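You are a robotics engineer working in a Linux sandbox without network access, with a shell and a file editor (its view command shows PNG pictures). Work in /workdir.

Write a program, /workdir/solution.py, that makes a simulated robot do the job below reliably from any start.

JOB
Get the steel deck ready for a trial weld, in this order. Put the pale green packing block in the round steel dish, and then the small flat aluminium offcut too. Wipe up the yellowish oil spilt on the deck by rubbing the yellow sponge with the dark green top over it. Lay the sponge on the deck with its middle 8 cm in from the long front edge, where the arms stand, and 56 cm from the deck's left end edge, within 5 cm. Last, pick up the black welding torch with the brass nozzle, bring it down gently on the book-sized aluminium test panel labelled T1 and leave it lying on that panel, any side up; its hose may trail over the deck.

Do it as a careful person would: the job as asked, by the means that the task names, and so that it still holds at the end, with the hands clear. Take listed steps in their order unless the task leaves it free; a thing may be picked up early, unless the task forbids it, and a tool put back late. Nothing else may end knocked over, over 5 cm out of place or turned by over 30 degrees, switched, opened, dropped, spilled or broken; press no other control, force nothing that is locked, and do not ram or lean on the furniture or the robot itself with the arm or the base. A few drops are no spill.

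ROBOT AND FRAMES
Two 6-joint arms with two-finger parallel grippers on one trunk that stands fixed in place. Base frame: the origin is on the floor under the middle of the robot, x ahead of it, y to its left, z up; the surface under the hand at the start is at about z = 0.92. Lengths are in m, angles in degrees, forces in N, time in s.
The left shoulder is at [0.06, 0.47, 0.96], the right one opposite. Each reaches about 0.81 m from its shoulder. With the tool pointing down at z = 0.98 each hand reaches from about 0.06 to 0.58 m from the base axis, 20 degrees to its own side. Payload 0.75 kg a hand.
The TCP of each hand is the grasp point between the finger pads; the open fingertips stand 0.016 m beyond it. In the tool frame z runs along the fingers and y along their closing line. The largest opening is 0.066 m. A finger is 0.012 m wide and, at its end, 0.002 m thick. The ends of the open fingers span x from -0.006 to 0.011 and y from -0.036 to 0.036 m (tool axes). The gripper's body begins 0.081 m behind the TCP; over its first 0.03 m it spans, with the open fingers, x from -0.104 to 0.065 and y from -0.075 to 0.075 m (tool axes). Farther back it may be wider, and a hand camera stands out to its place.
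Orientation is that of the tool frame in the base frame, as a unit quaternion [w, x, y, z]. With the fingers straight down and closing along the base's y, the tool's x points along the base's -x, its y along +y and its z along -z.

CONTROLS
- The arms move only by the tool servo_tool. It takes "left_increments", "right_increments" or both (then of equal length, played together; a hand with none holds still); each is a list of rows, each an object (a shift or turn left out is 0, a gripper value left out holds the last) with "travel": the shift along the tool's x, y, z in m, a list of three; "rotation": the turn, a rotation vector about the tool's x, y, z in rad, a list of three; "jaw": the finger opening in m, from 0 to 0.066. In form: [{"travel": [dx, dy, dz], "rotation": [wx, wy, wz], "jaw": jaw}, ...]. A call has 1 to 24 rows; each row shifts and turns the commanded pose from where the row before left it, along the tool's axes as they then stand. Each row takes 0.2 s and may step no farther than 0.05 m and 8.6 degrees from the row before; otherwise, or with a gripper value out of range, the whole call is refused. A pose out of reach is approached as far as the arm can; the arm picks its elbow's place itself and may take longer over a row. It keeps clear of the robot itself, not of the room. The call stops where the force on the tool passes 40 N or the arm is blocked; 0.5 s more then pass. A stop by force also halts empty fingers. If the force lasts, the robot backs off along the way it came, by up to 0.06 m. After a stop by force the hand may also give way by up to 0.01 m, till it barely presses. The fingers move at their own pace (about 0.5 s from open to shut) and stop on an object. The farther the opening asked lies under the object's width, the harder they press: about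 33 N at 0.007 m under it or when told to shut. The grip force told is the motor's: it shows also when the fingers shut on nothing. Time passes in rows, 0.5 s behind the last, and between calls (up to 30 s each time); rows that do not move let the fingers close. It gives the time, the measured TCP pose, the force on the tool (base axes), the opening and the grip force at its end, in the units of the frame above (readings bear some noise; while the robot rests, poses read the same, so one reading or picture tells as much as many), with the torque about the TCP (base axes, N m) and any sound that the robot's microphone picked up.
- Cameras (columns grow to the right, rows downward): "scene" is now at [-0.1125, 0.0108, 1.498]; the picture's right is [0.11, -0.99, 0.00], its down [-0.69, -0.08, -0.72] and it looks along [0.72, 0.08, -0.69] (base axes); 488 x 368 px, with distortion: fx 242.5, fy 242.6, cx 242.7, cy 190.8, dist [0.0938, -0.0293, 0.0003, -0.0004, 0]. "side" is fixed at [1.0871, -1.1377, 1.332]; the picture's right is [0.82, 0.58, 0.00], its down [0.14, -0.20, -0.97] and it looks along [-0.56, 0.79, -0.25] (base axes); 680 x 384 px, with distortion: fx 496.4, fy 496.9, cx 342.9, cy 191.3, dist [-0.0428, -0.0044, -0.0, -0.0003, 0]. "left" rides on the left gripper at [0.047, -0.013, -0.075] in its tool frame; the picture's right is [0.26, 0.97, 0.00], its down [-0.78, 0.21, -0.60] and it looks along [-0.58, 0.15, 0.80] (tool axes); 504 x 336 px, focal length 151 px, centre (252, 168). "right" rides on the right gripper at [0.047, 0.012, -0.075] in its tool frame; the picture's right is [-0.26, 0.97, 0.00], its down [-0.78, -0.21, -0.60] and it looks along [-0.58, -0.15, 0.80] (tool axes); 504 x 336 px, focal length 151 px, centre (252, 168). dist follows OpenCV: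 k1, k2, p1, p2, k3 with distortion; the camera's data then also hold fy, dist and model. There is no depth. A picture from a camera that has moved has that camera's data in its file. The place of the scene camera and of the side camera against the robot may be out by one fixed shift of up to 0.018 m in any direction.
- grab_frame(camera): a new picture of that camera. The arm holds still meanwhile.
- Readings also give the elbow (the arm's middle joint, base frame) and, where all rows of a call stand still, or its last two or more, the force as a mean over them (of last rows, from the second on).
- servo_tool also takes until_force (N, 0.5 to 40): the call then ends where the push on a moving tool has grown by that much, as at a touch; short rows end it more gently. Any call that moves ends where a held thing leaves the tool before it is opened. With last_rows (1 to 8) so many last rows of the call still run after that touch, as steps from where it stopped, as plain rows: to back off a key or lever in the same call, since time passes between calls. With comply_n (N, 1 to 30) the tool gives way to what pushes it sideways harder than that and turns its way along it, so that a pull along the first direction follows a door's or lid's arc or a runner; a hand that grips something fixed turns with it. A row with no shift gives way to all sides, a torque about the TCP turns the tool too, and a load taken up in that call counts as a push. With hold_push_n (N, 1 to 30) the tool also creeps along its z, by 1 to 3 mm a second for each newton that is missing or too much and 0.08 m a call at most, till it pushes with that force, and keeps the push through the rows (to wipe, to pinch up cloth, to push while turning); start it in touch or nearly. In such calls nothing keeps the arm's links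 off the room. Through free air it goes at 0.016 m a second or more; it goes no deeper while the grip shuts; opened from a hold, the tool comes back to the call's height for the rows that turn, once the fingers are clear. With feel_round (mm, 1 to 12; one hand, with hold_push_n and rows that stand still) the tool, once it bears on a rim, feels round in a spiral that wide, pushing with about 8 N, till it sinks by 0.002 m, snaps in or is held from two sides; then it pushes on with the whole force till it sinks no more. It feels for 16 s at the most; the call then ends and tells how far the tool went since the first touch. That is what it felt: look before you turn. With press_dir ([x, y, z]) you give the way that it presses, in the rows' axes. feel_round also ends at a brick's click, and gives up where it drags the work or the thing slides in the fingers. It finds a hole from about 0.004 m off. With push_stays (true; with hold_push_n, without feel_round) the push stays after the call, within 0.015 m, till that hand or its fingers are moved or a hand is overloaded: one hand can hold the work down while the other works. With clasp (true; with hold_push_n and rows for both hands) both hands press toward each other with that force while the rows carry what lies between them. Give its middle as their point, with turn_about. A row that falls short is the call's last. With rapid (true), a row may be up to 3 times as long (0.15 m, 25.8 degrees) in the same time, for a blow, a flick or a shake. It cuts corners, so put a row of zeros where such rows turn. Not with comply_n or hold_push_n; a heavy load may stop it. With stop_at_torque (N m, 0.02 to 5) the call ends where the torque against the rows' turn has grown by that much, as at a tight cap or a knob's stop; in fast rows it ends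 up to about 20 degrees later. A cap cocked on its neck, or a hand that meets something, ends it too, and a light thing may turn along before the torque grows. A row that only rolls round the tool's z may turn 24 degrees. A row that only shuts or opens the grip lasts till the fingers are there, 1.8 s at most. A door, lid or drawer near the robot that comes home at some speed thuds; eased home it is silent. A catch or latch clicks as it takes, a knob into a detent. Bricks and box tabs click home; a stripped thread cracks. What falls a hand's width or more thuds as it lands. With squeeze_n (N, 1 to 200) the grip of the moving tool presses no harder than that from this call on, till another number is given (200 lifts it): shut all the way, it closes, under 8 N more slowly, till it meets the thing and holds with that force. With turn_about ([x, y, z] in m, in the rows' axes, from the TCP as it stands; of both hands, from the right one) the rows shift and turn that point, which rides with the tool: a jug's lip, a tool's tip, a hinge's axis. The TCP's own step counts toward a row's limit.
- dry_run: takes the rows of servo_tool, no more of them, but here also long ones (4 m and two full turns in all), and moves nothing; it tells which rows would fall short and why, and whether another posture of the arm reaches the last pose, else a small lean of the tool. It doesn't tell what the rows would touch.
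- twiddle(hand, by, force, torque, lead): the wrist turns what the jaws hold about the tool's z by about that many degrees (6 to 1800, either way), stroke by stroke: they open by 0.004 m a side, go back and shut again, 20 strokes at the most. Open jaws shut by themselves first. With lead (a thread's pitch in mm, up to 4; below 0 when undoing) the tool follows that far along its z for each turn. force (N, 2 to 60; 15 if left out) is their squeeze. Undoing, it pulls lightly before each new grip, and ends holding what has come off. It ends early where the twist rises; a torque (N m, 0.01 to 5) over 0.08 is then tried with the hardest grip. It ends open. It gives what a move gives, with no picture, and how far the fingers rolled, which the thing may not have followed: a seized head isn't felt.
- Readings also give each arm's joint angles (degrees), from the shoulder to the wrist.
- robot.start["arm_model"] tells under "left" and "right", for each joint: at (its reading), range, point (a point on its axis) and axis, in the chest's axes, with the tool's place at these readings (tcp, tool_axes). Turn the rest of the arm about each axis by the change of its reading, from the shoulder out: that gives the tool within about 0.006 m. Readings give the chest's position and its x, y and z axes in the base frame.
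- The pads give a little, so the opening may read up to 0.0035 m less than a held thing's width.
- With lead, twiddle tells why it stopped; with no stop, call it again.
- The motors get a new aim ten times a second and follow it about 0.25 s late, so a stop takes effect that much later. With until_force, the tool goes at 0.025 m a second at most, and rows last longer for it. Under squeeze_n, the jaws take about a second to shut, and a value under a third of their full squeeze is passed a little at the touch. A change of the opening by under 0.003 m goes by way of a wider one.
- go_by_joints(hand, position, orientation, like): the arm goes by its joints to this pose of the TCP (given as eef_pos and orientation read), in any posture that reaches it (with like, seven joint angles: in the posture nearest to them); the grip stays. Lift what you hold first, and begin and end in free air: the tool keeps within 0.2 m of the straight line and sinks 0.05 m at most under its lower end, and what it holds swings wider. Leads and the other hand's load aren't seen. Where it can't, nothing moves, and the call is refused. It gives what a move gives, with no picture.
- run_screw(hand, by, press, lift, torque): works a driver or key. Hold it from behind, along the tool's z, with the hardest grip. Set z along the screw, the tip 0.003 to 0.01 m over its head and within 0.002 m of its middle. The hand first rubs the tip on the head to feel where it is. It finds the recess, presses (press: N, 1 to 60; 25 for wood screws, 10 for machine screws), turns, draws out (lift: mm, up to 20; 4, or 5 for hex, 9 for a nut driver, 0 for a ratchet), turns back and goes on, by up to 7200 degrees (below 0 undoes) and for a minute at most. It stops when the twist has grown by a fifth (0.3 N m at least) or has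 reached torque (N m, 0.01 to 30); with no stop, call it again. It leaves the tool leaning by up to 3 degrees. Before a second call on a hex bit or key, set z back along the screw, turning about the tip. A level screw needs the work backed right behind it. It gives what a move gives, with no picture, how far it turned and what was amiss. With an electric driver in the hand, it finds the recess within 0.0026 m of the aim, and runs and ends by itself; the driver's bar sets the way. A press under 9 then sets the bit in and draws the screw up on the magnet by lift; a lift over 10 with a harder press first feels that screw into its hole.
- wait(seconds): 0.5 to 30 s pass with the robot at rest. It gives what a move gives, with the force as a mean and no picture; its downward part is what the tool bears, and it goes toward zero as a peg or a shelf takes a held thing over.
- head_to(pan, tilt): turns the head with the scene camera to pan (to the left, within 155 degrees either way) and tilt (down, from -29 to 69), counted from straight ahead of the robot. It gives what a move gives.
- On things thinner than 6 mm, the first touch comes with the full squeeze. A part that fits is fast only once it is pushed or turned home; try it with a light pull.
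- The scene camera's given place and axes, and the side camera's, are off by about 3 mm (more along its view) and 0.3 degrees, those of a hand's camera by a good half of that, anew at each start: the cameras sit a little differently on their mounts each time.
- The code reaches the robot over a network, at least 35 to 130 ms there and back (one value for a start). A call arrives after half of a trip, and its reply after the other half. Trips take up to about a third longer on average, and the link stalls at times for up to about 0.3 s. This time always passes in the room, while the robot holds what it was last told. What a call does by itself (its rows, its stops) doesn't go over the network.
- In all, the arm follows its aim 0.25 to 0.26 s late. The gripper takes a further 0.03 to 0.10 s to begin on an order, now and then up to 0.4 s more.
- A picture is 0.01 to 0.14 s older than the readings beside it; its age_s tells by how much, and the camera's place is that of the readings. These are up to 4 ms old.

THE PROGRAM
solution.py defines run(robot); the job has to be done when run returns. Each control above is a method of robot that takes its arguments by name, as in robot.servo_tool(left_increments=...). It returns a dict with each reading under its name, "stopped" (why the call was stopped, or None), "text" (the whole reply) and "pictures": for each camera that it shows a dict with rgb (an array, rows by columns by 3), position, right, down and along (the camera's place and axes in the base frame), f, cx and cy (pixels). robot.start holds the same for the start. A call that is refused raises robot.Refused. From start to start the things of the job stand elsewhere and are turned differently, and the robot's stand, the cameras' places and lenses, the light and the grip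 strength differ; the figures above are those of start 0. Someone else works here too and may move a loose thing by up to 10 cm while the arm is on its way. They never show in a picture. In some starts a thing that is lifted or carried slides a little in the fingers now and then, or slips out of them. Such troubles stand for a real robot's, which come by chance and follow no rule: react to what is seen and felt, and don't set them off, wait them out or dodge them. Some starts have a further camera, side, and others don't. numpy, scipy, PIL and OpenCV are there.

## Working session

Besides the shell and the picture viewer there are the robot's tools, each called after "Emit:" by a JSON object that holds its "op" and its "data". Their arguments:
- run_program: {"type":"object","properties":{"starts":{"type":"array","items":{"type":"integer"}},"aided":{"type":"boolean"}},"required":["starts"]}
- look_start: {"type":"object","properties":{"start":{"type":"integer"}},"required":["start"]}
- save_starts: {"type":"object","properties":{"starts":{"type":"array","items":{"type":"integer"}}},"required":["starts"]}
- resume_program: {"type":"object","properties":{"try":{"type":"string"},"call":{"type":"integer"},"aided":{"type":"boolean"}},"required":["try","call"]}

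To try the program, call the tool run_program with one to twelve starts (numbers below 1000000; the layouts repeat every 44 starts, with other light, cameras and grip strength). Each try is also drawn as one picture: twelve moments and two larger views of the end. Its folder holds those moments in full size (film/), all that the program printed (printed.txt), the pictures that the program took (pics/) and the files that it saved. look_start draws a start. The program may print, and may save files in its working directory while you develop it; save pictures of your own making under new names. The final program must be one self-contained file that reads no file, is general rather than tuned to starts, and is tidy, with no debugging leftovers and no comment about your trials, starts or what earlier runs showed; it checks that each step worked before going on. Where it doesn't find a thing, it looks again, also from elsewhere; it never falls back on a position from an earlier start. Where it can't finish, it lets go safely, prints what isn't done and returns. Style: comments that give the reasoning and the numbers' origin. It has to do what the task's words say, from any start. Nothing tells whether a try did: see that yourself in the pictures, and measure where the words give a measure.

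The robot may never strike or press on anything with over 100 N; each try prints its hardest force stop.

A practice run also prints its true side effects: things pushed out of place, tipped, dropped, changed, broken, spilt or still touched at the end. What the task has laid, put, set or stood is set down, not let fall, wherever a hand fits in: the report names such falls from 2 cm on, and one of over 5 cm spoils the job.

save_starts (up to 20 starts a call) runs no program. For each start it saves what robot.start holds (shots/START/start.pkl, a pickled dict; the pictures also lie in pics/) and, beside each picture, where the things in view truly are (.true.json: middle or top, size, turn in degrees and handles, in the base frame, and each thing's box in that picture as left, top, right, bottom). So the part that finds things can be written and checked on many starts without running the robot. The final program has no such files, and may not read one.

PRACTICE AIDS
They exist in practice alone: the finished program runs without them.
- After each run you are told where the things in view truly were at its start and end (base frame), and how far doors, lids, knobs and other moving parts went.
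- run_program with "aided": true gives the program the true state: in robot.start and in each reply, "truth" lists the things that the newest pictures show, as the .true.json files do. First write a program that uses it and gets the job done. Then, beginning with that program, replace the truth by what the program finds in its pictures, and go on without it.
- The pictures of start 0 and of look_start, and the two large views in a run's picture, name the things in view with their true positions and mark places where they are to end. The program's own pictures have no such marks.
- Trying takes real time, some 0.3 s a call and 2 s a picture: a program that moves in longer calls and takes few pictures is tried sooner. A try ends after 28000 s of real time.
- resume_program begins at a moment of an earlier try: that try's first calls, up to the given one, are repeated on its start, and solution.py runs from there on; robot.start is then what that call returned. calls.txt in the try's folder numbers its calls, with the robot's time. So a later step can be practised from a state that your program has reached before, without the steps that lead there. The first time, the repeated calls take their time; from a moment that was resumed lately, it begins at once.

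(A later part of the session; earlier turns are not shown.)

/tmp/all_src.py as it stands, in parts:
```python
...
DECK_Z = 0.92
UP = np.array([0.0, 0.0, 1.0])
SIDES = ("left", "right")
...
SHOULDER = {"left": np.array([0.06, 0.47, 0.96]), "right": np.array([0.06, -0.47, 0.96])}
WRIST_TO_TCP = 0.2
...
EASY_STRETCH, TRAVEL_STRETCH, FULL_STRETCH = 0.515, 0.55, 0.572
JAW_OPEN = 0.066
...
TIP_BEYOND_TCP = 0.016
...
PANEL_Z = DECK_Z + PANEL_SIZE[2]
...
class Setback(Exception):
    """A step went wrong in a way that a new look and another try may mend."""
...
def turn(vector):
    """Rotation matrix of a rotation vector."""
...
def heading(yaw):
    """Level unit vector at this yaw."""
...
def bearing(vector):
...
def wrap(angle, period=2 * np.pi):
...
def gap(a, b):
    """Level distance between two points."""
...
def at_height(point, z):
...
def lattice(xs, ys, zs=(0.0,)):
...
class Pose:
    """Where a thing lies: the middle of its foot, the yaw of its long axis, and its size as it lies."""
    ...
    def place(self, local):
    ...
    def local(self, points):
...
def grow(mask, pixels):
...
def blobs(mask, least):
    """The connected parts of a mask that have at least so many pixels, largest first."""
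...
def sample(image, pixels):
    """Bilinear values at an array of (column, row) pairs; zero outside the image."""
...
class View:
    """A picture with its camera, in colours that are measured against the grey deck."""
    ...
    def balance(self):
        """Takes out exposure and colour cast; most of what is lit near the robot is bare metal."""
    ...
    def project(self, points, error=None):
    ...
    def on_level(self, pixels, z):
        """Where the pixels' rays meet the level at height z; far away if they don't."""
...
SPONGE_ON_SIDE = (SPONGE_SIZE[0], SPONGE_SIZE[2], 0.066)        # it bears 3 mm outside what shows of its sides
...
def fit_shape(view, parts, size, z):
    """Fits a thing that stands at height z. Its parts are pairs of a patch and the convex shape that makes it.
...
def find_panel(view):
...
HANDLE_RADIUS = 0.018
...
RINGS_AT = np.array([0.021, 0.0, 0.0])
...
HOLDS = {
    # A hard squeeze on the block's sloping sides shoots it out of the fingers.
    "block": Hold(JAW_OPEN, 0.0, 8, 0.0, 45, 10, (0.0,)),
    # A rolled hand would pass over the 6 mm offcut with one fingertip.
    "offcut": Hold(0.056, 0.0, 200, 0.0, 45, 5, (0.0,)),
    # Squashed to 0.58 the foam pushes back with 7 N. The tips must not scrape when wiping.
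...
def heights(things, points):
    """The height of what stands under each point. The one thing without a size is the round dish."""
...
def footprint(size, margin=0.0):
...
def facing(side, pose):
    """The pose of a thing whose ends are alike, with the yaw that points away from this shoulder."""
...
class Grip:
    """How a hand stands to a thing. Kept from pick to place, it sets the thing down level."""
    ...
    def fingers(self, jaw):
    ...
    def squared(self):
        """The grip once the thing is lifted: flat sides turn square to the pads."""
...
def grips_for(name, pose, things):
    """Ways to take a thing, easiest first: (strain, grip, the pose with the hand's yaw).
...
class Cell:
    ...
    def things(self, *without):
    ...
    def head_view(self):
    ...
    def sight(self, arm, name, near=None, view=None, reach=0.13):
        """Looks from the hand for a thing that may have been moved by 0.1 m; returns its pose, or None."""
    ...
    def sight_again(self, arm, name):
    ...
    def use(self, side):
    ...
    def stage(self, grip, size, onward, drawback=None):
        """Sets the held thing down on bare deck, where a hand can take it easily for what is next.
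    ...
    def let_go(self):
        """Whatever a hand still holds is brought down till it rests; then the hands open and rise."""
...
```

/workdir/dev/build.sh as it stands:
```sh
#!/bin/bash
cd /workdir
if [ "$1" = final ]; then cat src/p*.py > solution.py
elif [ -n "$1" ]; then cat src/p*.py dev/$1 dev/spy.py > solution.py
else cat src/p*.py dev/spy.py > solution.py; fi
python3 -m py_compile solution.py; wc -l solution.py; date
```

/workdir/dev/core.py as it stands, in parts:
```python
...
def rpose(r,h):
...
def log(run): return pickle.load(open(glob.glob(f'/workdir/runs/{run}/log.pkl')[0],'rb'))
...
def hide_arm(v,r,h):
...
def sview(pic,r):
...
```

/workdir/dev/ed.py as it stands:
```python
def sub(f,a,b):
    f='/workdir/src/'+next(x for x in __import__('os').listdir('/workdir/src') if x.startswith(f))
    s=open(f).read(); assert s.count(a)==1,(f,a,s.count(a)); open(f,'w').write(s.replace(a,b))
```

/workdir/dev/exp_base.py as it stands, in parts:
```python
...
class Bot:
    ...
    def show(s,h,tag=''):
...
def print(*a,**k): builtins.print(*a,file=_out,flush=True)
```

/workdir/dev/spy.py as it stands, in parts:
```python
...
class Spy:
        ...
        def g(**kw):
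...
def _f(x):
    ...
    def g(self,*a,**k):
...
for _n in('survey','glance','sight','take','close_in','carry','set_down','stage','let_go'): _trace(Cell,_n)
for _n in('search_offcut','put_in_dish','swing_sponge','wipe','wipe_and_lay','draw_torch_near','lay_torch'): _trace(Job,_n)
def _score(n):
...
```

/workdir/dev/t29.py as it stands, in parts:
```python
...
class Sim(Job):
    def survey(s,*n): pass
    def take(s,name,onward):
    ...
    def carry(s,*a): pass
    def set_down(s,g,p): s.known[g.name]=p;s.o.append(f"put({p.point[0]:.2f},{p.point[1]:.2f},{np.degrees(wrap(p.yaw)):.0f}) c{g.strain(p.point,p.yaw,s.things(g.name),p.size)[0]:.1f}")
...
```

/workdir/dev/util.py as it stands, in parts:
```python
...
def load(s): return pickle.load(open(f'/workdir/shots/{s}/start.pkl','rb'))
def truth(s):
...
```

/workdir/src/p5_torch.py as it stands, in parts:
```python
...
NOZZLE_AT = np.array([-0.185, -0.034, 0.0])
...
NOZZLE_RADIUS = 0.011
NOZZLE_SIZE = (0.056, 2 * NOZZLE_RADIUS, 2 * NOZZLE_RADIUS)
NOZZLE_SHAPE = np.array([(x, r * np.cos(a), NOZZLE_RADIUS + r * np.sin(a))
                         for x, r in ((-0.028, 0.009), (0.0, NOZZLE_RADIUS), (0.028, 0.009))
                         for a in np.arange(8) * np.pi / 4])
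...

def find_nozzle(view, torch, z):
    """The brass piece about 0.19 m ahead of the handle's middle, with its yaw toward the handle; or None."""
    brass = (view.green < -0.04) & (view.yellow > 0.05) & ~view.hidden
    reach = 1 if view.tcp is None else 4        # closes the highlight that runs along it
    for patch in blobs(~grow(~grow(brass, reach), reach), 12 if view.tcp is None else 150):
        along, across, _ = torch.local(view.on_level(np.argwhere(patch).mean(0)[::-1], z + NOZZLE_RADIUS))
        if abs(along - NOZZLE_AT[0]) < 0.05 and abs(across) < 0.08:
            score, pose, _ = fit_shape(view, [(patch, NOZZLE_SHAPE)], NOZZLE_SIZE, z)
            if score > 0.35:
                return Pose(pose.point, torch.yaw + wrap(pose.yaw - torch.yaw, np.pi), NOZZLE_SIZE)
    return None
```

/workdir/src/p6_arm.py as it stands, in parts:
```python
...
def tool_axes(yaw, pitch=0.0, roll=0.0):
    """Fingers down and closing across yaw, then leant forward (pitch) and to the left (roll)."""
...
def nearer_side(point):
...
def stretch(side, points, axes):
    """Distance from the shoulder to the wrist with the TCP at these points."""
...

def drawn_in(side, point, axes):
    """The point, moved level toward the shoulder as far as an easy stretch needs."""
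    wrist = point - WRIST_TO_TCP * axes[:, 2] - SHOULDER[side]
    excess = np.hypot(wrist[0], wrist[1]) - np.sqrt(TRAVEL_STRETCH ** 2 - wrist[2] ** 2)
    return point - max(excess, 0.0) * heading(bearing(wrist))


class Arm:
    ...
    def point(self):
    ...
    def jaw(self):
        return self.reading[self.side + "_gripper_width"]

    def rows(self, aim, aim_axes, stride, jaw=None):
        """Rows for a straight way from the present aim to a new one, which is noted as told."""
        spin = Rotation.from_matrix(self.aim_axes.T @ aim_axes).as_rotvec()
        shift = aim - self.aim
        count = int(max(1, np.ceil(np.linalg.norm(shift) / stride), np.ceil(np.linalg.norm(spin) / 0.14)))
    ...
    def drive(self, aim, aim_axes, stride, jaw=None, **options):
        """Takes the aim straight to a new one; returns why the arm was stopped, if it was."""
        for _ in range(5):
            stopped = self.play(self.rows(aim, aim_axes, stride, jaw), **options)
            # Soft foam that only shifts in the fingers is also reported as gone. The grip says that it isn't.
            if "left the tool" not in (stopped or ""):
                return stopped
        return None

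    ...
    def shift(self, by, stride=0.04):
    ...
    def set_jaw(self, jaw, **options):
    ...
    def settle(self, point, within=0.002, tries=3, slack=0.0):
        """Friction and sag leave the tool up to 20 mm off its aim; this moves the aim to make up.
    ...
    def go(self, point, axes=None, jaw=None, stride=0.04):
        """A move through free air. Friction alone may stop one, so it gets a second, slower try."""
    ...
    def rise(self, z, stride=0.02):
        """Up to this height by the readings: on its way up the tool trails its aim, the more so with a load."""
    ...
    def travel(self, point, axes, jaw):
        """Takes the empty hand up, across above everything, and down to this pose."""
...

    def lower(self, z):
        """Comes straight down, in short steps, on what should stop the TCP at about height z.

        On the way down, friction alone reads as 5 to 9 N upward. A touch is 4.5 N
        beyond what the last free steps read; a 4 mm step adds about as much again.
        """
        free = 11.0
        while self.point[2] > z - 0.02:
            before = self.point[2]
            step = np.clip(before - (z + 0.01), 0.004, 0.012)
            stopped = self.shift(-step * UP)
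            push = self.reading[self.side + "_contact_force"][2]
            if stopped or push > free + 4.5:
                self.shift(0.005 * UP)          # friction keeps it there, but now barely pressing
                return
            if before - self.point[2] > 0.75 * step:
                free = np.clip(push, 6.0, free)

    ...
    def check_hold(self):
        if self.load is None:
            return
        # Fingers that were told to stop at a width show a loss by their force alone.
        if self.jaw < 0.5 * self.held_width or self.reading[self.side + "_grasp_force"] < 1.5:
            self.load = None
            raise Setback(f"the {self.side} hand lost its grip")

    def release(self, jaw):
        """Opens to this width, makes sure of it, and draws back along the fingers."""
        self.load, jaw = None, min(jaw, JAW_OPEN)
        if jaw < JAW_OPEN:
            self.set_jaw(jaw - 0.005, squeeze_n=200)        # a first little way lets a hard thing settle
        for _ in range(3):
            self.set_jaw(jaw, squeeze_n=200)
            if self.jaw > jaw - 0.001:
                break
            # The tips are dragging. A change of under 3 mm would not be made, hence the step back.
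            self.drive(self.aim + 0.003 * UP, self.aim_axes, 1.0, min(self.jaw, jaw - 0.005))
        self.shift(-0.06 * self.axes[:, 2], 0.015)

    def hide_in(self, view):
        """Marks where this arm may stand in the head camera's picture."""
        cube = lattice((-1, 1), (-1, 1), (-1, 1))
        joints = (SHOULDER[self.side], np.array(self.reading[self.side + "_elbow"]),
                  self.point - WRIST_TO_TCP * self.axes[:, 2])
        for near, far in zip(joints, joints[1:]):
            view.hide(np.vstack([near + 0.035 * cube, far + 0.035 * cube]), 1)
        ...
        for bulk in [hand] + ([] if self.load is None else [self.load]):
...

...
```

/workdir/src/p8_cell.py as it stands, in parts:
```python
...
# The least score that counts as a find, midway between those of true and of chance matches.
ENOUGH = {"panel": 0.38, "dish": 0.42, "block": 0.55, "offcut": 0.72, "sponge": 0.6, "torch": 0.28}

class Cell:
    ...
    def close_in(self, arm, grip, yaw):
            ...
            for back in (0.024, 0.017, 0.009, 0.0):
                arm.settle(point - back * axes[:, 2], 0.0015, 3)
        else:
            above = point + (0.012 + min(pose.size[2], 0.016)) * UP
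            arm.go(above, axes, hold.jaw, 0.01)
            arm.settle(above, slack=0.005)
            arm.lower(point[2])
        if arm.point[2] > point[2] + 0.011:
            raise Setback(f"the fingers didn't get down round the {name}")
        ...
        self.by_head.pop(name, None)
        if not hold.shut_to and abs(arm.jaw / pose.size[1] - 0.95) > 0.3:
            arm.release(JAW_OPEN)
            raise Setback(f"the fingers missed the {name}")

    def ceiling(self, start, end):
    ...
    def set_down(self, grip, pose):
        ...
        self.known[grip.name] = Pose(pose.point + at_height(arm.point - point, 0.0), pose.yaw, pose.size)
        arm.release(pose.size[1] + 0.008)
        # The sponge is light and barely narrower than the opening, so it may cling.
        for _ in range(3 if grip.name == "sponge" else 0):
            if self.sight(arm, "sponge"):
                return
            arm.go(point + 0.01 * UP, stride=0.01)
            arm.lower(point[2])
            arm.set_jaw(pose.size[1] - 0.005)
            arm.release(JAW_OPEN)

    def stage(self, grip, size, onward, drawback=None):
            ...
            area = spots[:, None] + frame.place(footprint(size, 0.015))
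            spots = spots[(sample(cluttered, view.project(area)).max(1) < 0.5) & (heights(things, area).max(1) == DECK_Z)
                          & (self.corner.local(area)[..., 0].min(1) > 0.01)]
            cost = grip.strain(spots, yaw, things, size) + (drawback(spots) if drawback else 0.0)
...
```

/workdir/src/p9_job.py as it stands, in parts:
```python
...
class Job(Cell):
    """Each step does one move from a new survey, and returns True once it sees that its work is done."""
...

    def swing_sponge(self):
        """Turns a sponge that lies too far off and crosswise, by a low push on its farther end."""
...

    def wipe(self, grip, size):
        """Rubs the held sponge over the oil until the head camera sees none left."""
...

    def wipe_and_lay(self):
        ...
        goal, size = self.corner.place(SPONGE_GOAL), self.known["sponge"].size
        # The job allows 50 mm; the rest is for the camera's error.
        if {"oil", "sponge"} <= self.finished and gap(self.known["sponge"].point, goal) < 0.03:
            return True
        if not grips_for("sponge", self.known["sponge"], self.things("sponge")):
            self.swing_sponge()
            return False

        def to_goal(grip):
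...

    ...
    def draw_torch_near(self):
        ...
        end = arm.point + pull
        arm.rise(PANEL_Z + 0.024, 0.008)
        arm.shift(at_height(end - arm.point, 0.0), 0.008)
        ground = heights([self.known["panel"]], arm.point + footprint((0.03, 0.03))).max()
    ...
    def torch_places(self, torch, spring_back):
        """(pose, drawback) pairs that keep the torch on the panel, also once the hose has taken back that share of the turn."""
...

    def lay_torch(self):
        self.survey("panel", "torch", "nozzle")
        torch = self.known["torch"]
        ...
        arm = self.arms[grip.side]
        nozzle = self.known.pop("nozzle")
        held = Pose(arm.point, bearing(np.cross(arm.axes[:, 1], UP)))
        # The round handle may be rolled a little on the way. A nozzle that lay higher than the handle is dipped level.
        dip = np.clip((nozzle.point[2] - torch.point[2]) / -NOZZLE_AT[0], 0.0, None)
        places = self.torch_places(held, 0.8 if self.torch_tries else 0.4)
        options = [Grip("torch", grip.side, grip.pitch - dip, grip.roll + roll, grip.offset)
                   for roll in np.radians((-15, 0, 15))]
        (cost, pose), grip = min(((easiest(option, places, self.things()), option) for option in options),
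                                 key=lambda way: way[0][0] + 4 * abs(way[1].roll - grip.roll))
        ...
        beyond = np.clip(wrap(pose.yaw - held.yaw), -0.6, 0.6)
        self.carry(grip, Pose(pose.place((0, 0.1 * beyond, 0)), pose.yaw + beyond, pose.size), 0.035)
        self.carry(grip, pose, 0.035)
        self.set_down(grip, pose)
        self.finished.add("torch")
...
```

```bash
cd /workdir && PYTHONPATH=/workdir/dev python3 - <<'E'
from ed import sub
sub('p7','''# ground, the most pitch and roll in degrees, and the places along it.
Hold = namedtuple("Hold", "jaw shut_to squeeze tip_rise pitch roll offsets")''','''# ground, the range of pitch and the most roll in degrees, and the places along it.
Hold = namedtuple("Hold", "jaw shut_to squeeze tip_rise pitches roll offsets")''')
sub('p7','Hold(JAW_OPEN, 0.0, 8, 0.0, 45, 10, (0.0,))','Hold(JAW_OPEN, 0.0, 8, 0.0, (0, 45), 0, (0.0,))')
sub('p7','''    # A hard squeeze on the block's sloping sides shoots it out of the fingers.
''','''    # Only at their very foot do the block's sloping sides give a hold, and a hard squeeze shoots it out.
''')
sub('p7','Hold(0.056, 0.0, 200, 0.0, 45, 5, (0.0,))','Hold(0.056, 0.0, 200, 0.0, (0, 45), 5, (0.0,))')
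sub('p7','''    # Rolled any further, the open fingers no longer straddle it.
    "sponge": Hold(JAW_OPEN, 0.58, 200, 0.011, 55, 15,''','''    # It is as wide as the opening: pitched fingers enter corner first, and rolled ones tip it over.
    "sponge": Hold(JAW_OPEN, 0.58, 200, 0.011, (20, 55), 5,''')
sub('p7','Hold(0.05, 0.0, 200, 0.0, 45, 15, (0.012,))','Hold(0.05, 0.0, 200, 0.0, (0, 45), 15, (0.012,))')
sub('p7','Hold(JAW_OPEN, 0.0, 200, 0.0, 15, 20, (RINGS_AT[0],))','Hold(JAW_OPEN, 0.0, 200, 0.0, (0, 15), 20, (RINGS_AT[0],))')
sub('p7','''2 * abs(self.roll) / np.radians(self.hold.roll) + 60''','''2 * abs(self.roll) / np.radians(max(self.hold.roll, 5)) + 60''')
sub('p7','''lattice(np.arange(0, hold.pitch + 1, 5), np.arange(-hold.roll, hold.roll + 1, 5),
                                           hold.offsets):''','''lattice(np.arange(hold.pitches[0], hold.pitches[1] + 1, 5),
                                           np.arange(-hold.roll, hold.roll + 1, 5), hold.offsets):''')
sub('p8','np.arange(0, grip.hold.pitch + 1, 10)]','np.arange(*grip.hold.pitches, 10)]')
E
cd dev; python3 t29.py 2>&1 | cut -c1-220
```

```text
0 [ 0.57 -0.15] take l p35 r0 o0 c4.7+1.8 WIPE put(0.29,0.04,-60) c1.8 off 0 1.2s
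1 [ 0.57 -0.15] take l p20 r0 o0 c0.8+1.7 WIPE put(0.29,0.04,-60) c0.6 off 0 1.4s
2 [ 0.62 -0.3 ] take l p55 r0 o-28 c8.3+15.0 put(0.39,-0.06,-90) c6.4 take r p20 r0 o0 c0.7+0.7 WIPE put(0.34,-0.11,60) c0.6 off 0 4.6s
3 [ 0.62 -0.3 ] take r p55 r0 o-28 c9.5+15.0 put(0.42,-0.05,45) c6.2 take r p20 r0 o0 c0.6+0.7 WIPE put(0.34,-0.11,60) c0.6 off 0 3.4s
4 [ 0.57 -0.3 ] take l p20 r0 o0 c1.6+10.7 put(0.35,-0.05,-75) c2.4 take r p20 r0 o0 c0.7+0.6 WIPE put(0.29,-0.11,60) c0.6 off 0 5.8s
5 [ 0.57 -0.2 ] take l p30 r0 o0 c1.4+2.4 WIPE put(0.29,-0.01,-60) c1.4 off 0 1.4s
6 [ 0.57 -0.15] take l p20 r0 o0 c0.8+1.5 WIPE put(0.29,0.04,-60) c0.6 off 0 1.1s
7 [ 0.57 -0.15] take l p30 r0 o0 c1.8+1.4 WIPE put(0.29,0.04,-60) c1.4 off 0 1.4s
8 [ 0.57 -0.05] take l p20 r0 o0 c0.7+0.6 WIPE put(0.29,0.14,-60) c0.6 off 0 1.2s
9 [ 0.57 -0.05] take l p20 r0 o0 c0.6+0.6 WIPE put(0.29,0.14,-60) c0.6 off 0 1.2s
10 [ 0.57 -0.25] take r p50 r0 o0 c6.9+3.8 WIPE put(0.29,-0.06,60) c3.8 off 0 0.6s
11 [ 0.57 -0.15] take l p20 r0 o0 c0.7+1.5 WIPE put(0.29,0.04,-60) c0.6 off 0 1.5s
12 [ 0.62 -0.2 ] take l p40 r0 o0 c2.8+3.3 WIPE put(0.34,-0.01,-60) c2.4 off 0 1.4s
13 [ 0.62 -0.1 ] take l p30 r0 o0 c1.6+1.4 WIPE put(0.34,0.09,-60) c1.4 off 0 1.4s
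14 [ 0.57 -0.25] take l p40 r0 o0 c2.5+3.8 WIPE put(0.29,-0.06,-80) c2.4 off 0 2.3s
15 [ 0.57 -0.15] take l p20 r0 o0 c0.9+1.5 WIPE put(0.29,0.04,-60) c0.6 off 0 1.3s
16 [ 0.62 -0.1 ] SWING take l p40 r0 o0 c3.4+2.6 WIPE put(0.34,0.09,-60) c2.4 off 0 1.1s
17 [ 0.57 -0.3 ] take l p25 r0 o0 c3.4+10.9 put(0.33,-0.05,-75) c1.2 take r p20 r0 o0 c0.7+2.5 WIPE put(0.29,-0.11,60) c0.6 off 0 5.7s
18 [ 0.57 -0.3 ] take l p50 r0 o0 c3.9+7.0 WIPE put(0.29,-0.11,-80) c4.0 off 0 1.8s
19 [ 0.57 -0.2 ] take l p30 r0 o0 c1.4+2.4 WIPE put(0.29,-0.01,-60) c1.4 off 0 1.1s
20 [ 0.57 -0.25] take l p45 r0 o0 c3.9+3.6 WIPE put(0.29,-0.06,-60) c3.0 off 0 1.2s
21 [ 0.57 -0.15] take l p20 r0 o0 c1.4+1.5 WIPE put(0.29,0.04,-60) c0.6 off 0 1.2s
22 [ 0.57 -0.25] take l p40 r0 o0 c4.0+3.8 WIPE put(0.29,-0.06,-60) c2.4 off 0 1.4s
23 [ 0.57 -0.25] take l p45 r-5 o0 c9.0+8.8 WIPE put(0.29,-0.06,-60) c3.0 off 0 0.5s
24 [ 0.57 -0.25] take l p40 r0 o0 c2.7+3.8 WIPE put(0.29,-0.06,-60) c2.4 off 0 1.1s
25 [ 0.57 -0.25] take l p45 r0 o0 c3.1+4.8 WIPE put(0.29,-0.06,-40) c3.1 off 0 1.5s
26 [ 0.57 -0.15] take l p20 r0 o0 c0.8+1.5 WIPE put(0.29,0.04,-60) c0.6 off 0 1.3s
27 [ 0.57 -0.3 ] take l p55 r0 o0 c5.8+5.8 WIPE put(0.29,-0.11,-40) c4.7 off 0 0.7s
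28 [ 0.57 -0.15] take l p20 r0 o0 c0.7+1.5 WIPE put(0.29,0.04,-60) c0.6 off 0 1.2s
29 [ 0.57 -0.25] take l p40 r0 o0 c2.6+3.8 WIPE put(0.29,-0.06,-60) c2.4 off 0 1.2s
30 [ 0.57 -0.3 ] take l p50 r0 o0 c6.3+8.3 WIPE put(0.29,-0.11,-40) c3.8 off 0 1.2s
31 [ 0.57 -0.2 ] take l p40 r0 o0 c5.1+2.4 WIPE put(0.29,-0.01,-60) c2.4 off 0 0.9s
32 [ 0.57 -0.25] take l p40 r0 o0 c2.6+4.8 WIPE put(0.29,-0.06,-60) c2.4 off 0 1.4s
33 [ 0.57 -0.15] take l p20 r0 o0 c0.6+1.5 WIPE put(0.29,0.04,-60) c0.6 off 0 1.3s
34 [ 0.57 -0.15] take l p20 r0 o0 c0.6+1.5 WIPE put(0.29,0.04,-60) c0.6 off 0 1.3s
35 [ 0.57 -0.15] take l p30 r0 o0 c2.6+1.8 WIPE put(0.29,0.04,-60) c1.4 off 0 1.2s
36 [ 0.57 -0.3 ] take l p50 r0 o0 c3.9+7.0 WIPE put(0.29,-0.11,-40) c3.8 off 0 1.4s
37 [ 0.62 -0.1 ] take l p20 r0 o0 c0.6+1.4 WIPE put(0.34,0.09,-60) c0.6 off 0 1.1s
38 [ 0.57 -0.15] take l p30 r0 o0 c3.8+1.4 WIPE put(0.29,0.04,-60) c1.4 off 0 1.3s
39 [ 0.62 -0.25] take l p50 r0 o0 c4.0+5.1 WIPE put(0.34,-0.06,-80) c3.8 off 0 1.2s
40 [ 0.57 -0.25] take l p40 r0 o0 c2.5+5.3 WIPE put(0.29,-0.06,-80) c2.4 off 0 1.3s
41 [ 0.57 -0.15] take l p20 r0 o0 c0.6+1.5 WIPE put(0.29,0.04,-60) c0.6 off 0 1.2s
42 [ 0.57 -0.15] SWING take l p40 r0 o0 c4.2+2.4 WIPE put(0.29,0.04,-60) c2.4 off 0 1.0s
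43 [ 0.57 -0.25] take l p40 r0 o0 c2.6+8.9 WIPE put(0.29,-0.06,-60) c2.4 off 0 1.3s
```

```bash
cd /workdir && PYTHONPATH=/workdir/dev python3 - <<'E'
from ed import sub
# ---- torch vision
s=open('/workdir/src/p5_torch.py').read()
a=s.index('def find_nozzle(')
s=s[:a]+'''def brass_patches(view):
    """(mask, middle pixel) pairs of the patches that are both redder and yellower than the deck."""
    brass = (view.green < -0.04) & (view.yellow > 0.05) & ~view.hidden
    reach = 1 if view.tcp is None else 4        # closes the highlight that runs along the nozzle
    return [(patch, np.argwhere(patch).mean(0)[::-1])
            for patch in blobs(~grow(~grow(brass, reach), reach), 12 if view.tcp is None else 150)]


def find_nozzle(view, torch, z):
    """The brass piece about 0.19 m ahead of the handle's middle, with its yaw toward the handle; or None."""
    for patch, middle in brass_patches(view):
        along, across, _ = torch.local(view.on_level(middle, z + NOZZLE_RADIUS))
        if abs(along - NOZZLE_AT[0]) < 0.05 and abs(across) < 0.08:
            score, pose, _ = fit_shape(view, [(patch, NOZZLE_SHAPE)], NOZZLE_SIZE, z)
            if score > 0.35:
                return Pose(pose.point, torch.yaw + wrap(pose.yaw - torch.yaw, np.pi), NOZZLE_SIZE)
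    return None


def find_droop(view, held):
    """The angle by which a torch that is held by its rings at this pose hangs nozzle down; or None.

    It can only turn about the closing line, so the nozzle shows somewhere on one arc.
    """
    droops = np.radians(np.arange(-20, 51))
    arc = view.project(held.place([turn([0, -droop, 0]) @ (NOZZLE_AT - RINGS_AT) for droop in droops]))
    misses = [np.linalg.norm(arc - middle, axis=1) for _, middle in brass_patches(view)]
    miss = min(misses, key=np.min, default=np.array([np.inf]))
    return float(droops[miss.argmin()]) if miss.min() < 10 else None     # 10 pixels are some 35 mm


'''
open('/workdir/src/p5_torch.py','w').write(s)
E
cd dev && cat > t37.py <<'E'
from core import *
for f in sorted(glob.glob('/workdir/runs/015*/log.pkl')):
    L=pickle.load(open(f,'rb'));o=[]
    ref=L[0];v=sview(ref['pic'],ref['r']);p=find_panel(v)[1];bias=at_height(np.array(ref['truth']['aluminium test panel']['centre'])-p.point,0)
    for e in L:
        if e['cam']!='scene' or e['tag']: continue
        p,R=rpose(e['r'],'right')
        if p[2]>1.12 or e['r']['right_gripper_width']>.05: continue
        v=View(e['pic']);v.eye+=bias
        for h in SIDES: hide_arm(v,e['r'],h)
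        v.balance()
        d=find_droop(v,Pose(p,bearing(np.cross(R[:,1],UP))))
        n=np.array(e['truth']['gas nozzle']['centre'])
        o.append(f"{(n[2]-p[2])*1000:.0f}/{'--' if d is None else '%.0f'%(-206*np.sin(d))}")
    print(f.split('/')[-2],*o)
E
python3 t37.py
```

```text
015_start46 26/22 6/-0 -5/-11 -2/-7 -3/-4 -4/-7 -7/-11 -7/-11
015_start52 -18/-18 -40/-36 -53/-50 -55/-53 -57/-53 -57/-57 -59/-64 -59/-46
015_start54 10/7 8/4 7/4 7/7 5/7 5/7 3/-- 5/-11
015_start60 31/25 6/-4 1/-7 5/-4 4/-4 4/-4 2/-11 4/4
015_start67 -7/-14 -24/-36 -47/-67 -72/-100 -96/-158 -97/-158 -93/-158 -92/-118
015_start87 -11/-14 -19/-25 -18/-22 -18/-22 -19/-22 -19/-22 -22/-25 -20/-25
```

```bash
cd /workdir && PYTHONPATH=/workdir/dev python3 - <<'E'
from ed import sub
# ---- arm
sub('p6','''def drawn_in(side, point, axes):
    """The point, moved level toward the shoulder as far as an easy stretch needs."""
    wrist = point - WRIST_TO_TCP * axes[:, 2] - SHOULDER[side]
    excess = np.hypot(wrist[0], wrist[1]) - np.sqrt(TRAVEL_STRETCH ** 2 - wrist[2] ** 2)
''','''def drawn_in(side, point, axes, most=TRAVEL_STRETCH):
    """The point, moved level toward the shoulder until the stretch is no more than this."""
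    wrist = point - WRIST_TO_TCP * axes[:, 2] - SHOULDER[side]
    excess = np.hypot(wrist[0], wrist[1]) - np.sqrt(most ** 2 - wrist[2] ** 2)
''')
sub('p6','''        return self.reading[self.side + "_gripper_width"]
''','''        return self.reading[self.side + "_gripper_width"]

    @property
    def grip_force(self):
        return self.reading[self.side + "_grasp_force"]
''')
sub('p6','''        for _ in range(5):
            if self.point[2] > z - 0.004:
                return
            self.shift(drawn_in(self.side, at_height(self.point, z + 0.004), self.axes) - self.point, stride)
''','''        most = max(stretch(self.side, self.point, self.axes) - 0.003, TRAVEL_STRETCH)      # as near plumb as it can
        for _ in range(5):
            if self.point[2] > z - 0.004:
                return
            self.shift(drawn_in(self.side, at_height(self.point, z + 0.004), self.axes, most) - self.point, stride)
''')
sub('p6','''    def lower(self, z):
        """Comes straight down, in short steps, on what should stop the TCP at about height z.

        On the way down, friction alone reads as 5 to 9 N upward. A touch is 4.5 N
        beyond what the last free steps read; a 4 mm step adds about as much again.
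        """''','''    def lower(self, z, touch=4.5):
        """Comes straight down, in short steps, on what should stop the TCP at about height z.

        On the way down, friction alone reads as 5 to 9 N upward. A touch is so many
        newtons beyond what the last free steps read; a 4 mm step adds up to 9 more.
        """''')
sub('p6','''            if stopped or push > free + 4.5:
                self.shift(0.005 * UP)          # friction keeps it there, but now barely pressing''','''            if stopped or push > free + touch:
                self.shift(0.004 * UP)          # friction keeps it there, but now barely pressing''')
sub('p6','''self.reading[self.side + "_grasp_force"] < 1.5:''','''self.grip_force < 1.5:''')
s=open('/workdir/src/p6_arm.py').read()
a=s.index('    def release(self, jaw):');b=s.index('    def hide_in(')
s=s[:a]+'''    def open_to(self, jaw):
        for _ in range(3):
            self.set_jaw(jaw, squeeze_n=200)
            if self.jaw > jaw - 0.001:
                return
            # The tips are dragging. A change of under 3 mm would not be made, hence the step back.
            self.drive(self.aim + 0.003 * UP, self.aim_axes, 1.0, min(self.jaw, jaw - 0.005))

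    def release(self, jaw=JAW_OPEN):
        """Opens to this width, rises clear of what it held, and draws back along the fingers."""
        self.load, z = None, self.point[2]
        if jaw < JAW_OPEN:
            self.set_jaw(jaw - 0.005, squeeze_n=200)        # a first little way lets a hard thing settle
        for _ in range(5):
            self.open_to(jaw)
            self.rise(z + 0.04, 0.01)
            if jaw < JAW_OPEN:
                break
            # The sponge is light and as wide as the opening, so it may cling. A pinch tells, and squares it up.
            self.set_jaw(0.05)
            if self.grip_force < 1.5:
                break
            self.lower(z)
        self.drive(self.aim - 0.03 * self.axes[:, 2], self.aim_axes, 0.015, jaw)

'''+s[b:]
open('/workdir/src/p6_arm.py','w').write(s)
# ---- cell
sub('p8','"sponge": 0.6,','"sponge": 0.72,')
sub('p8','''                arm.settle(point - back * axes[:, 2], 0.0015, 3)
''','''                arm.settle(point - back * axes[:, 2], 0.0015, 3)
                # Open fingers read 0.2 N at most, unless one has caught an edge and the sponge is rolling between them.
                if arm.grip_force > 0.45 and back:
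                    raise Setback("a finger has caught the sponge's edge")
''')
sub('p8','''            arm.lower(point[2])
        if arm.point[2] > point[2] + 0.011:''','''            arm.lower(point[2], 7.0)
        if arm.point[2] > point[2] + 0.011:''')
sub('p8','''        if not hold.shut_to and abs(arm.jaw / pose.size[1] - 0.95) > 0.3:
            arm.release(JAW_OPEN)
            raise Setback(f"the fingers missed the {name}")
''','''        # The pads give, so the opening may read 3.5 mm under the width.
        if not hold.shut_to and not -0.005 < arm.jaw - pose.size[1] < 0.003:
            raise Setback(f"the fingers have a poor hold of the {name}")
''')
sub('p8','''        arm.release(pose.size[1] + 0.008)
        # The sponge is light and barely narrower than the opening, so it may cling.
        for _ in range(3 if grip.name == "sponge" else 0):
            if self.sight(arm, "sponge"):
                return
            arm.go(point + 0.01 * UP, stride=0.01)
            arm.lower(point[2])
            arm.set_jaw(pose.size[1] - 0.005)
            arm.release(JAW_OPEN)
''','''        arm.release(min(pose.size[1] + 0.008, JAW_OPEN))
''')
sub('p8','''            spots = spots[(sample(cluttered, view.project(area)).max(1) < 0.5) & (heights(things, area).max(1) == DECK_Z)
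                          & (self.corner.local(area)[..., 0].min(1) > 0.01)]''','''            # The next hand's fingers open to 20 mm beside it, and both hands may be 10 mm off.
            room = heights(things, spots[:, None] + frame.place(footprint(size, 0.033))).max(1) == DECK_Z
            spots = spots[room & (sample(cluttered, view.project(area)).max(1) < 0.5)
                          & (self.corner.local(area)[..., 0].min(1) > 0.01)]''')
sub('p8','''                arm.release(JAW_OPEN)''','''                arm.release()''')
# ---- job
s=open('/workdir/src/p9_job.py').read()
a=s.index('    def swing_sponge(self):');b=s.index('    def wipe(self')
s=s[:a]+'''    def nudge_sponge(self):
        """Pushes with shut fingers a sponge that can't stay as it lies.

        One on its side is tipped over, green up. One that is too far off to be
        taken crosswise is swung round till it points at the shoulder.
        """
        side = nearer_side(self.known["sponge"].point)
        arm, outward = self.use(side), bearing(self.known["sponge"].point - SHOULDER[side])
        axes = tool_axes(outward, np.radians(35))
        arm.travel(drawn_in(side, self.known["sponge"].point + 0.1 * UP - 0.06 * heading(outward), axes), axes, JAW_OPEN)
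        sponge = self.sight_again(arm, "sponge")
        if sponge.size == SPONGE_ON_SIDE:
            # It topples once its upper edge has gone 30 mm.
            tips = [sponge.place((0.0, across, 0.052)) for across in (0.05, 0.02, -0.005, -0.025)]
        else:
            sponge = facing(side, sponge)
            askew = wrap(sponge.yaw - outward)
            if abs(askew) < 0.4:
                raise Setback("the sponge is out of reach")
            # Pushed 30 mm from its middle, it pivots about as far on the other side. A tip
            # 10 mm above the deck pushes it too low to tip it over.
            pivot, flank = np.array([-0.03, 0.0, 0.0]), np.copysign(sponge.size[1] / 2, askew)
            tips = [sponge.place((0.03, flank + np.copysign(0.02, flank), 0.01))]
            for swung in np.linspace(0, np.clip(askew, -0.9, 0.9), 4):
                tips.append(Pose(sponge.place(pivot), sponge.yaw - swung).place((0.03, flank, 0.01) - pivot))
        points = np.array(tips) - TIP_BEYOND_TCP * axes[:, 2]
        arm.go(points[0] + 0.04 * UP, axes, 0.0, 0.02)
        arm.go(points[0], stride=0.01)
        arm.settle(points[0], 0.003)
        for step in np.diff(points, axis=0):
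            if arm.shift(step, 0.006):
                break
        arm.shift(0.01 * UP + (points[-2] - points[-1]) / 2, 0.015)

'''+s[b:]
open('/workdir/src/p9_job.py','w').write(s)
sub('p9','''        # The job allows 50 mm; the rest is for the camera's error.
        if {"oil", "sponge"} <= self.finished and gap(self.known["sponge"].point, goal) < 0.03:
            return True
        if not grips_for("sponge", self.known["sponge"], self.things("sponge")):
            self.swing_sponge()
            return False
''','''        # On its side it wipes just as well, but it is to end lying flat.
        if ("sponge" in self.finished and size == SPONGE_ON_SIDE
                or not grips_for("sponge", self.known["sponge"], self.things("sponge"))):
            self.nudge_sponge()
            return False
        # The job allows 50 mm; the rest is for the camera's error.
        if {"oil", "sponge"} <= self.finished and gap(self.known["sponge"].point, goal) < 0.03:
            return True
''')
sub('p9','''        arm.rise(PANEL_Z + 0.024, 0.008)
''','''        arm.rise(PANEL_Z + 0.045, 0.008)       # the neck slopes down from there, and must clear the panel too
''')
sub('p9','''        nozzle = self.known.pop("nozzle")
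        held = Pose(arm.point, bearing(np.cross(arm.axes[:, 1], UP)))
        # The round handle may be rolled a little on the way. A nozzle that lay higher than the handle is dipped level.
        dip = np.clip((nozzle.point[2] - torch.point[2]) / -NOZZLE_AT[0], 0.0, None)
        places = self.torch_places(held, 0.8 if self.torch_tries else 0.4)
        options = [Grip("torch", grip.side, grip.pitch - dip, grip.roll + roll, grip.offset)
                   for roll in np.radians((-15, 0, 15))]
''','''        del self.known["nozzle"]
        held = Pose(arm.point, bearing(np.cross(arm.axes[:, 1], UP)))
        droop, clearance = self.lift_torch(arm, held.yaw)
        # The hand pitches till the nozzle hangs 4 degrees, and so lands with the handle or just
        # before it. The round handle may be rolled a little on the way.
        pitch = grip.pitch - np.clip(droop - np.radians(4), -0.25, 0.25)
        places = self.torch_places(held, 0.8 if self.torch_tries else 0.4)
        options = [Grip("torch", grip.side, pitch, grip.roll + roll, grip.offset) for roll in np.radians((-15, 0, 15))]
''')
sub('p9','''pose.yaw + beyond, pose.size), 0.035)
        self.carry(grip, pose, 0.035)
''','''pose.yaw + beyond, pose.size), clearance)
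        self.carry(grip, pose, clearance)
''')
sub('p9','''    def lay_torch(self):
''','''    def lift_torch(self, arm, yaw):
        """Raises the held torch till its nozzle, which would plough the light panel along, hangs well above that.

        The torch is heavier ahead of the rings and may turn in the fingers as it
        leaves the deck. Returns that droop, and how high the handle has to stay.
        """
        clearance = 0.035
        for _ in range(4):
            arm.rise(PANEL_Z + HANDLE_RADIUS + clearance, 0.01)
            droop = find_droop(self.head_view(), Pose(arm.point, yaw))
            # It turns by 30 degrees at the most, which is allowed for where the nozzle doesn't show.
            needed = 0.02 + (RINGS_AT - NOZZLE_AT)[0] * np.sin(0.5 if droop is None else min(droop, 0.5))
            if needed < clearance + 0.005:
                break
            clearance = needed + 0.005
        return droop or 0.0, clearance

    def lay_torch(self):
''')
E
sed -i "s/'swing_sponge'/'nudge_sponge','lift_torch'/" dev/spy.py; sed -i 's/def swing_sponge/def nudge_sponge/' dev/t29.py; grep -n "release(" src/*.py; cat > dev/e11.py <<'E'
def run(robot):
    job=Job(robot)
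    job.survey('corner','sponge')
    for k in range(8):
        pitch=(20,35,50,20,5,30,45,20)[k]
        HOLDS['sponge']=HOLDS['sponge']._replace(pitches=(pitch,pitch))
        try:
            try: grip=job.take('sponge',lambda g:0.0).squared()
            except Setback as e:
                if 'reach' not in str(e): raise
                HOLDS['sponge']=HOLDS['sponge']._replace(pitches=(20,55));grip=job.take('sponge',lambda g:0.0).squared()
            arm=job.arms[grip.side];g0=arm.grip_force
            spot=np.array([0.42+0.02*(k%3),0.3 if grip.side=='left' else -0.1,DECK_Z])
            if k==0:
                job.stage(grip,job.held_size,lambda g:float(g.side!='left'));home=job.known['sponge']
            else:
                p=Pose(home.point,facing(grip.side,home).yaw+0.2*(k%3-1),job.held_size)
                job.carry(grip,p);job.set_down(grip,p)
            job.head_view()
            print(k,_f(grip),'g',g0,robot.truth['sponge']['centre'],robot.n)
        except Setback as e:
            print(k,pitch,'SETBACK',e,robot.n);job.let_go();job.survey('sponge');print('   ',_f(job.known['sponge']))
E
dev/build.sh e11.py
```

```text
src/p6_arm.py:192:    def release(self, jaw=JAW_OPEN):
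src/p8_cell.py:202:        arm.release(min(pose.size[1] + 0.008, JAW_OPEN))
src/p8_cell.py:249:                arm.release()
src/p9_job.py:238:        arm.release(0.05)
1696 solution.py
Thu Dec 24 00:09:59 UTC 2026
```

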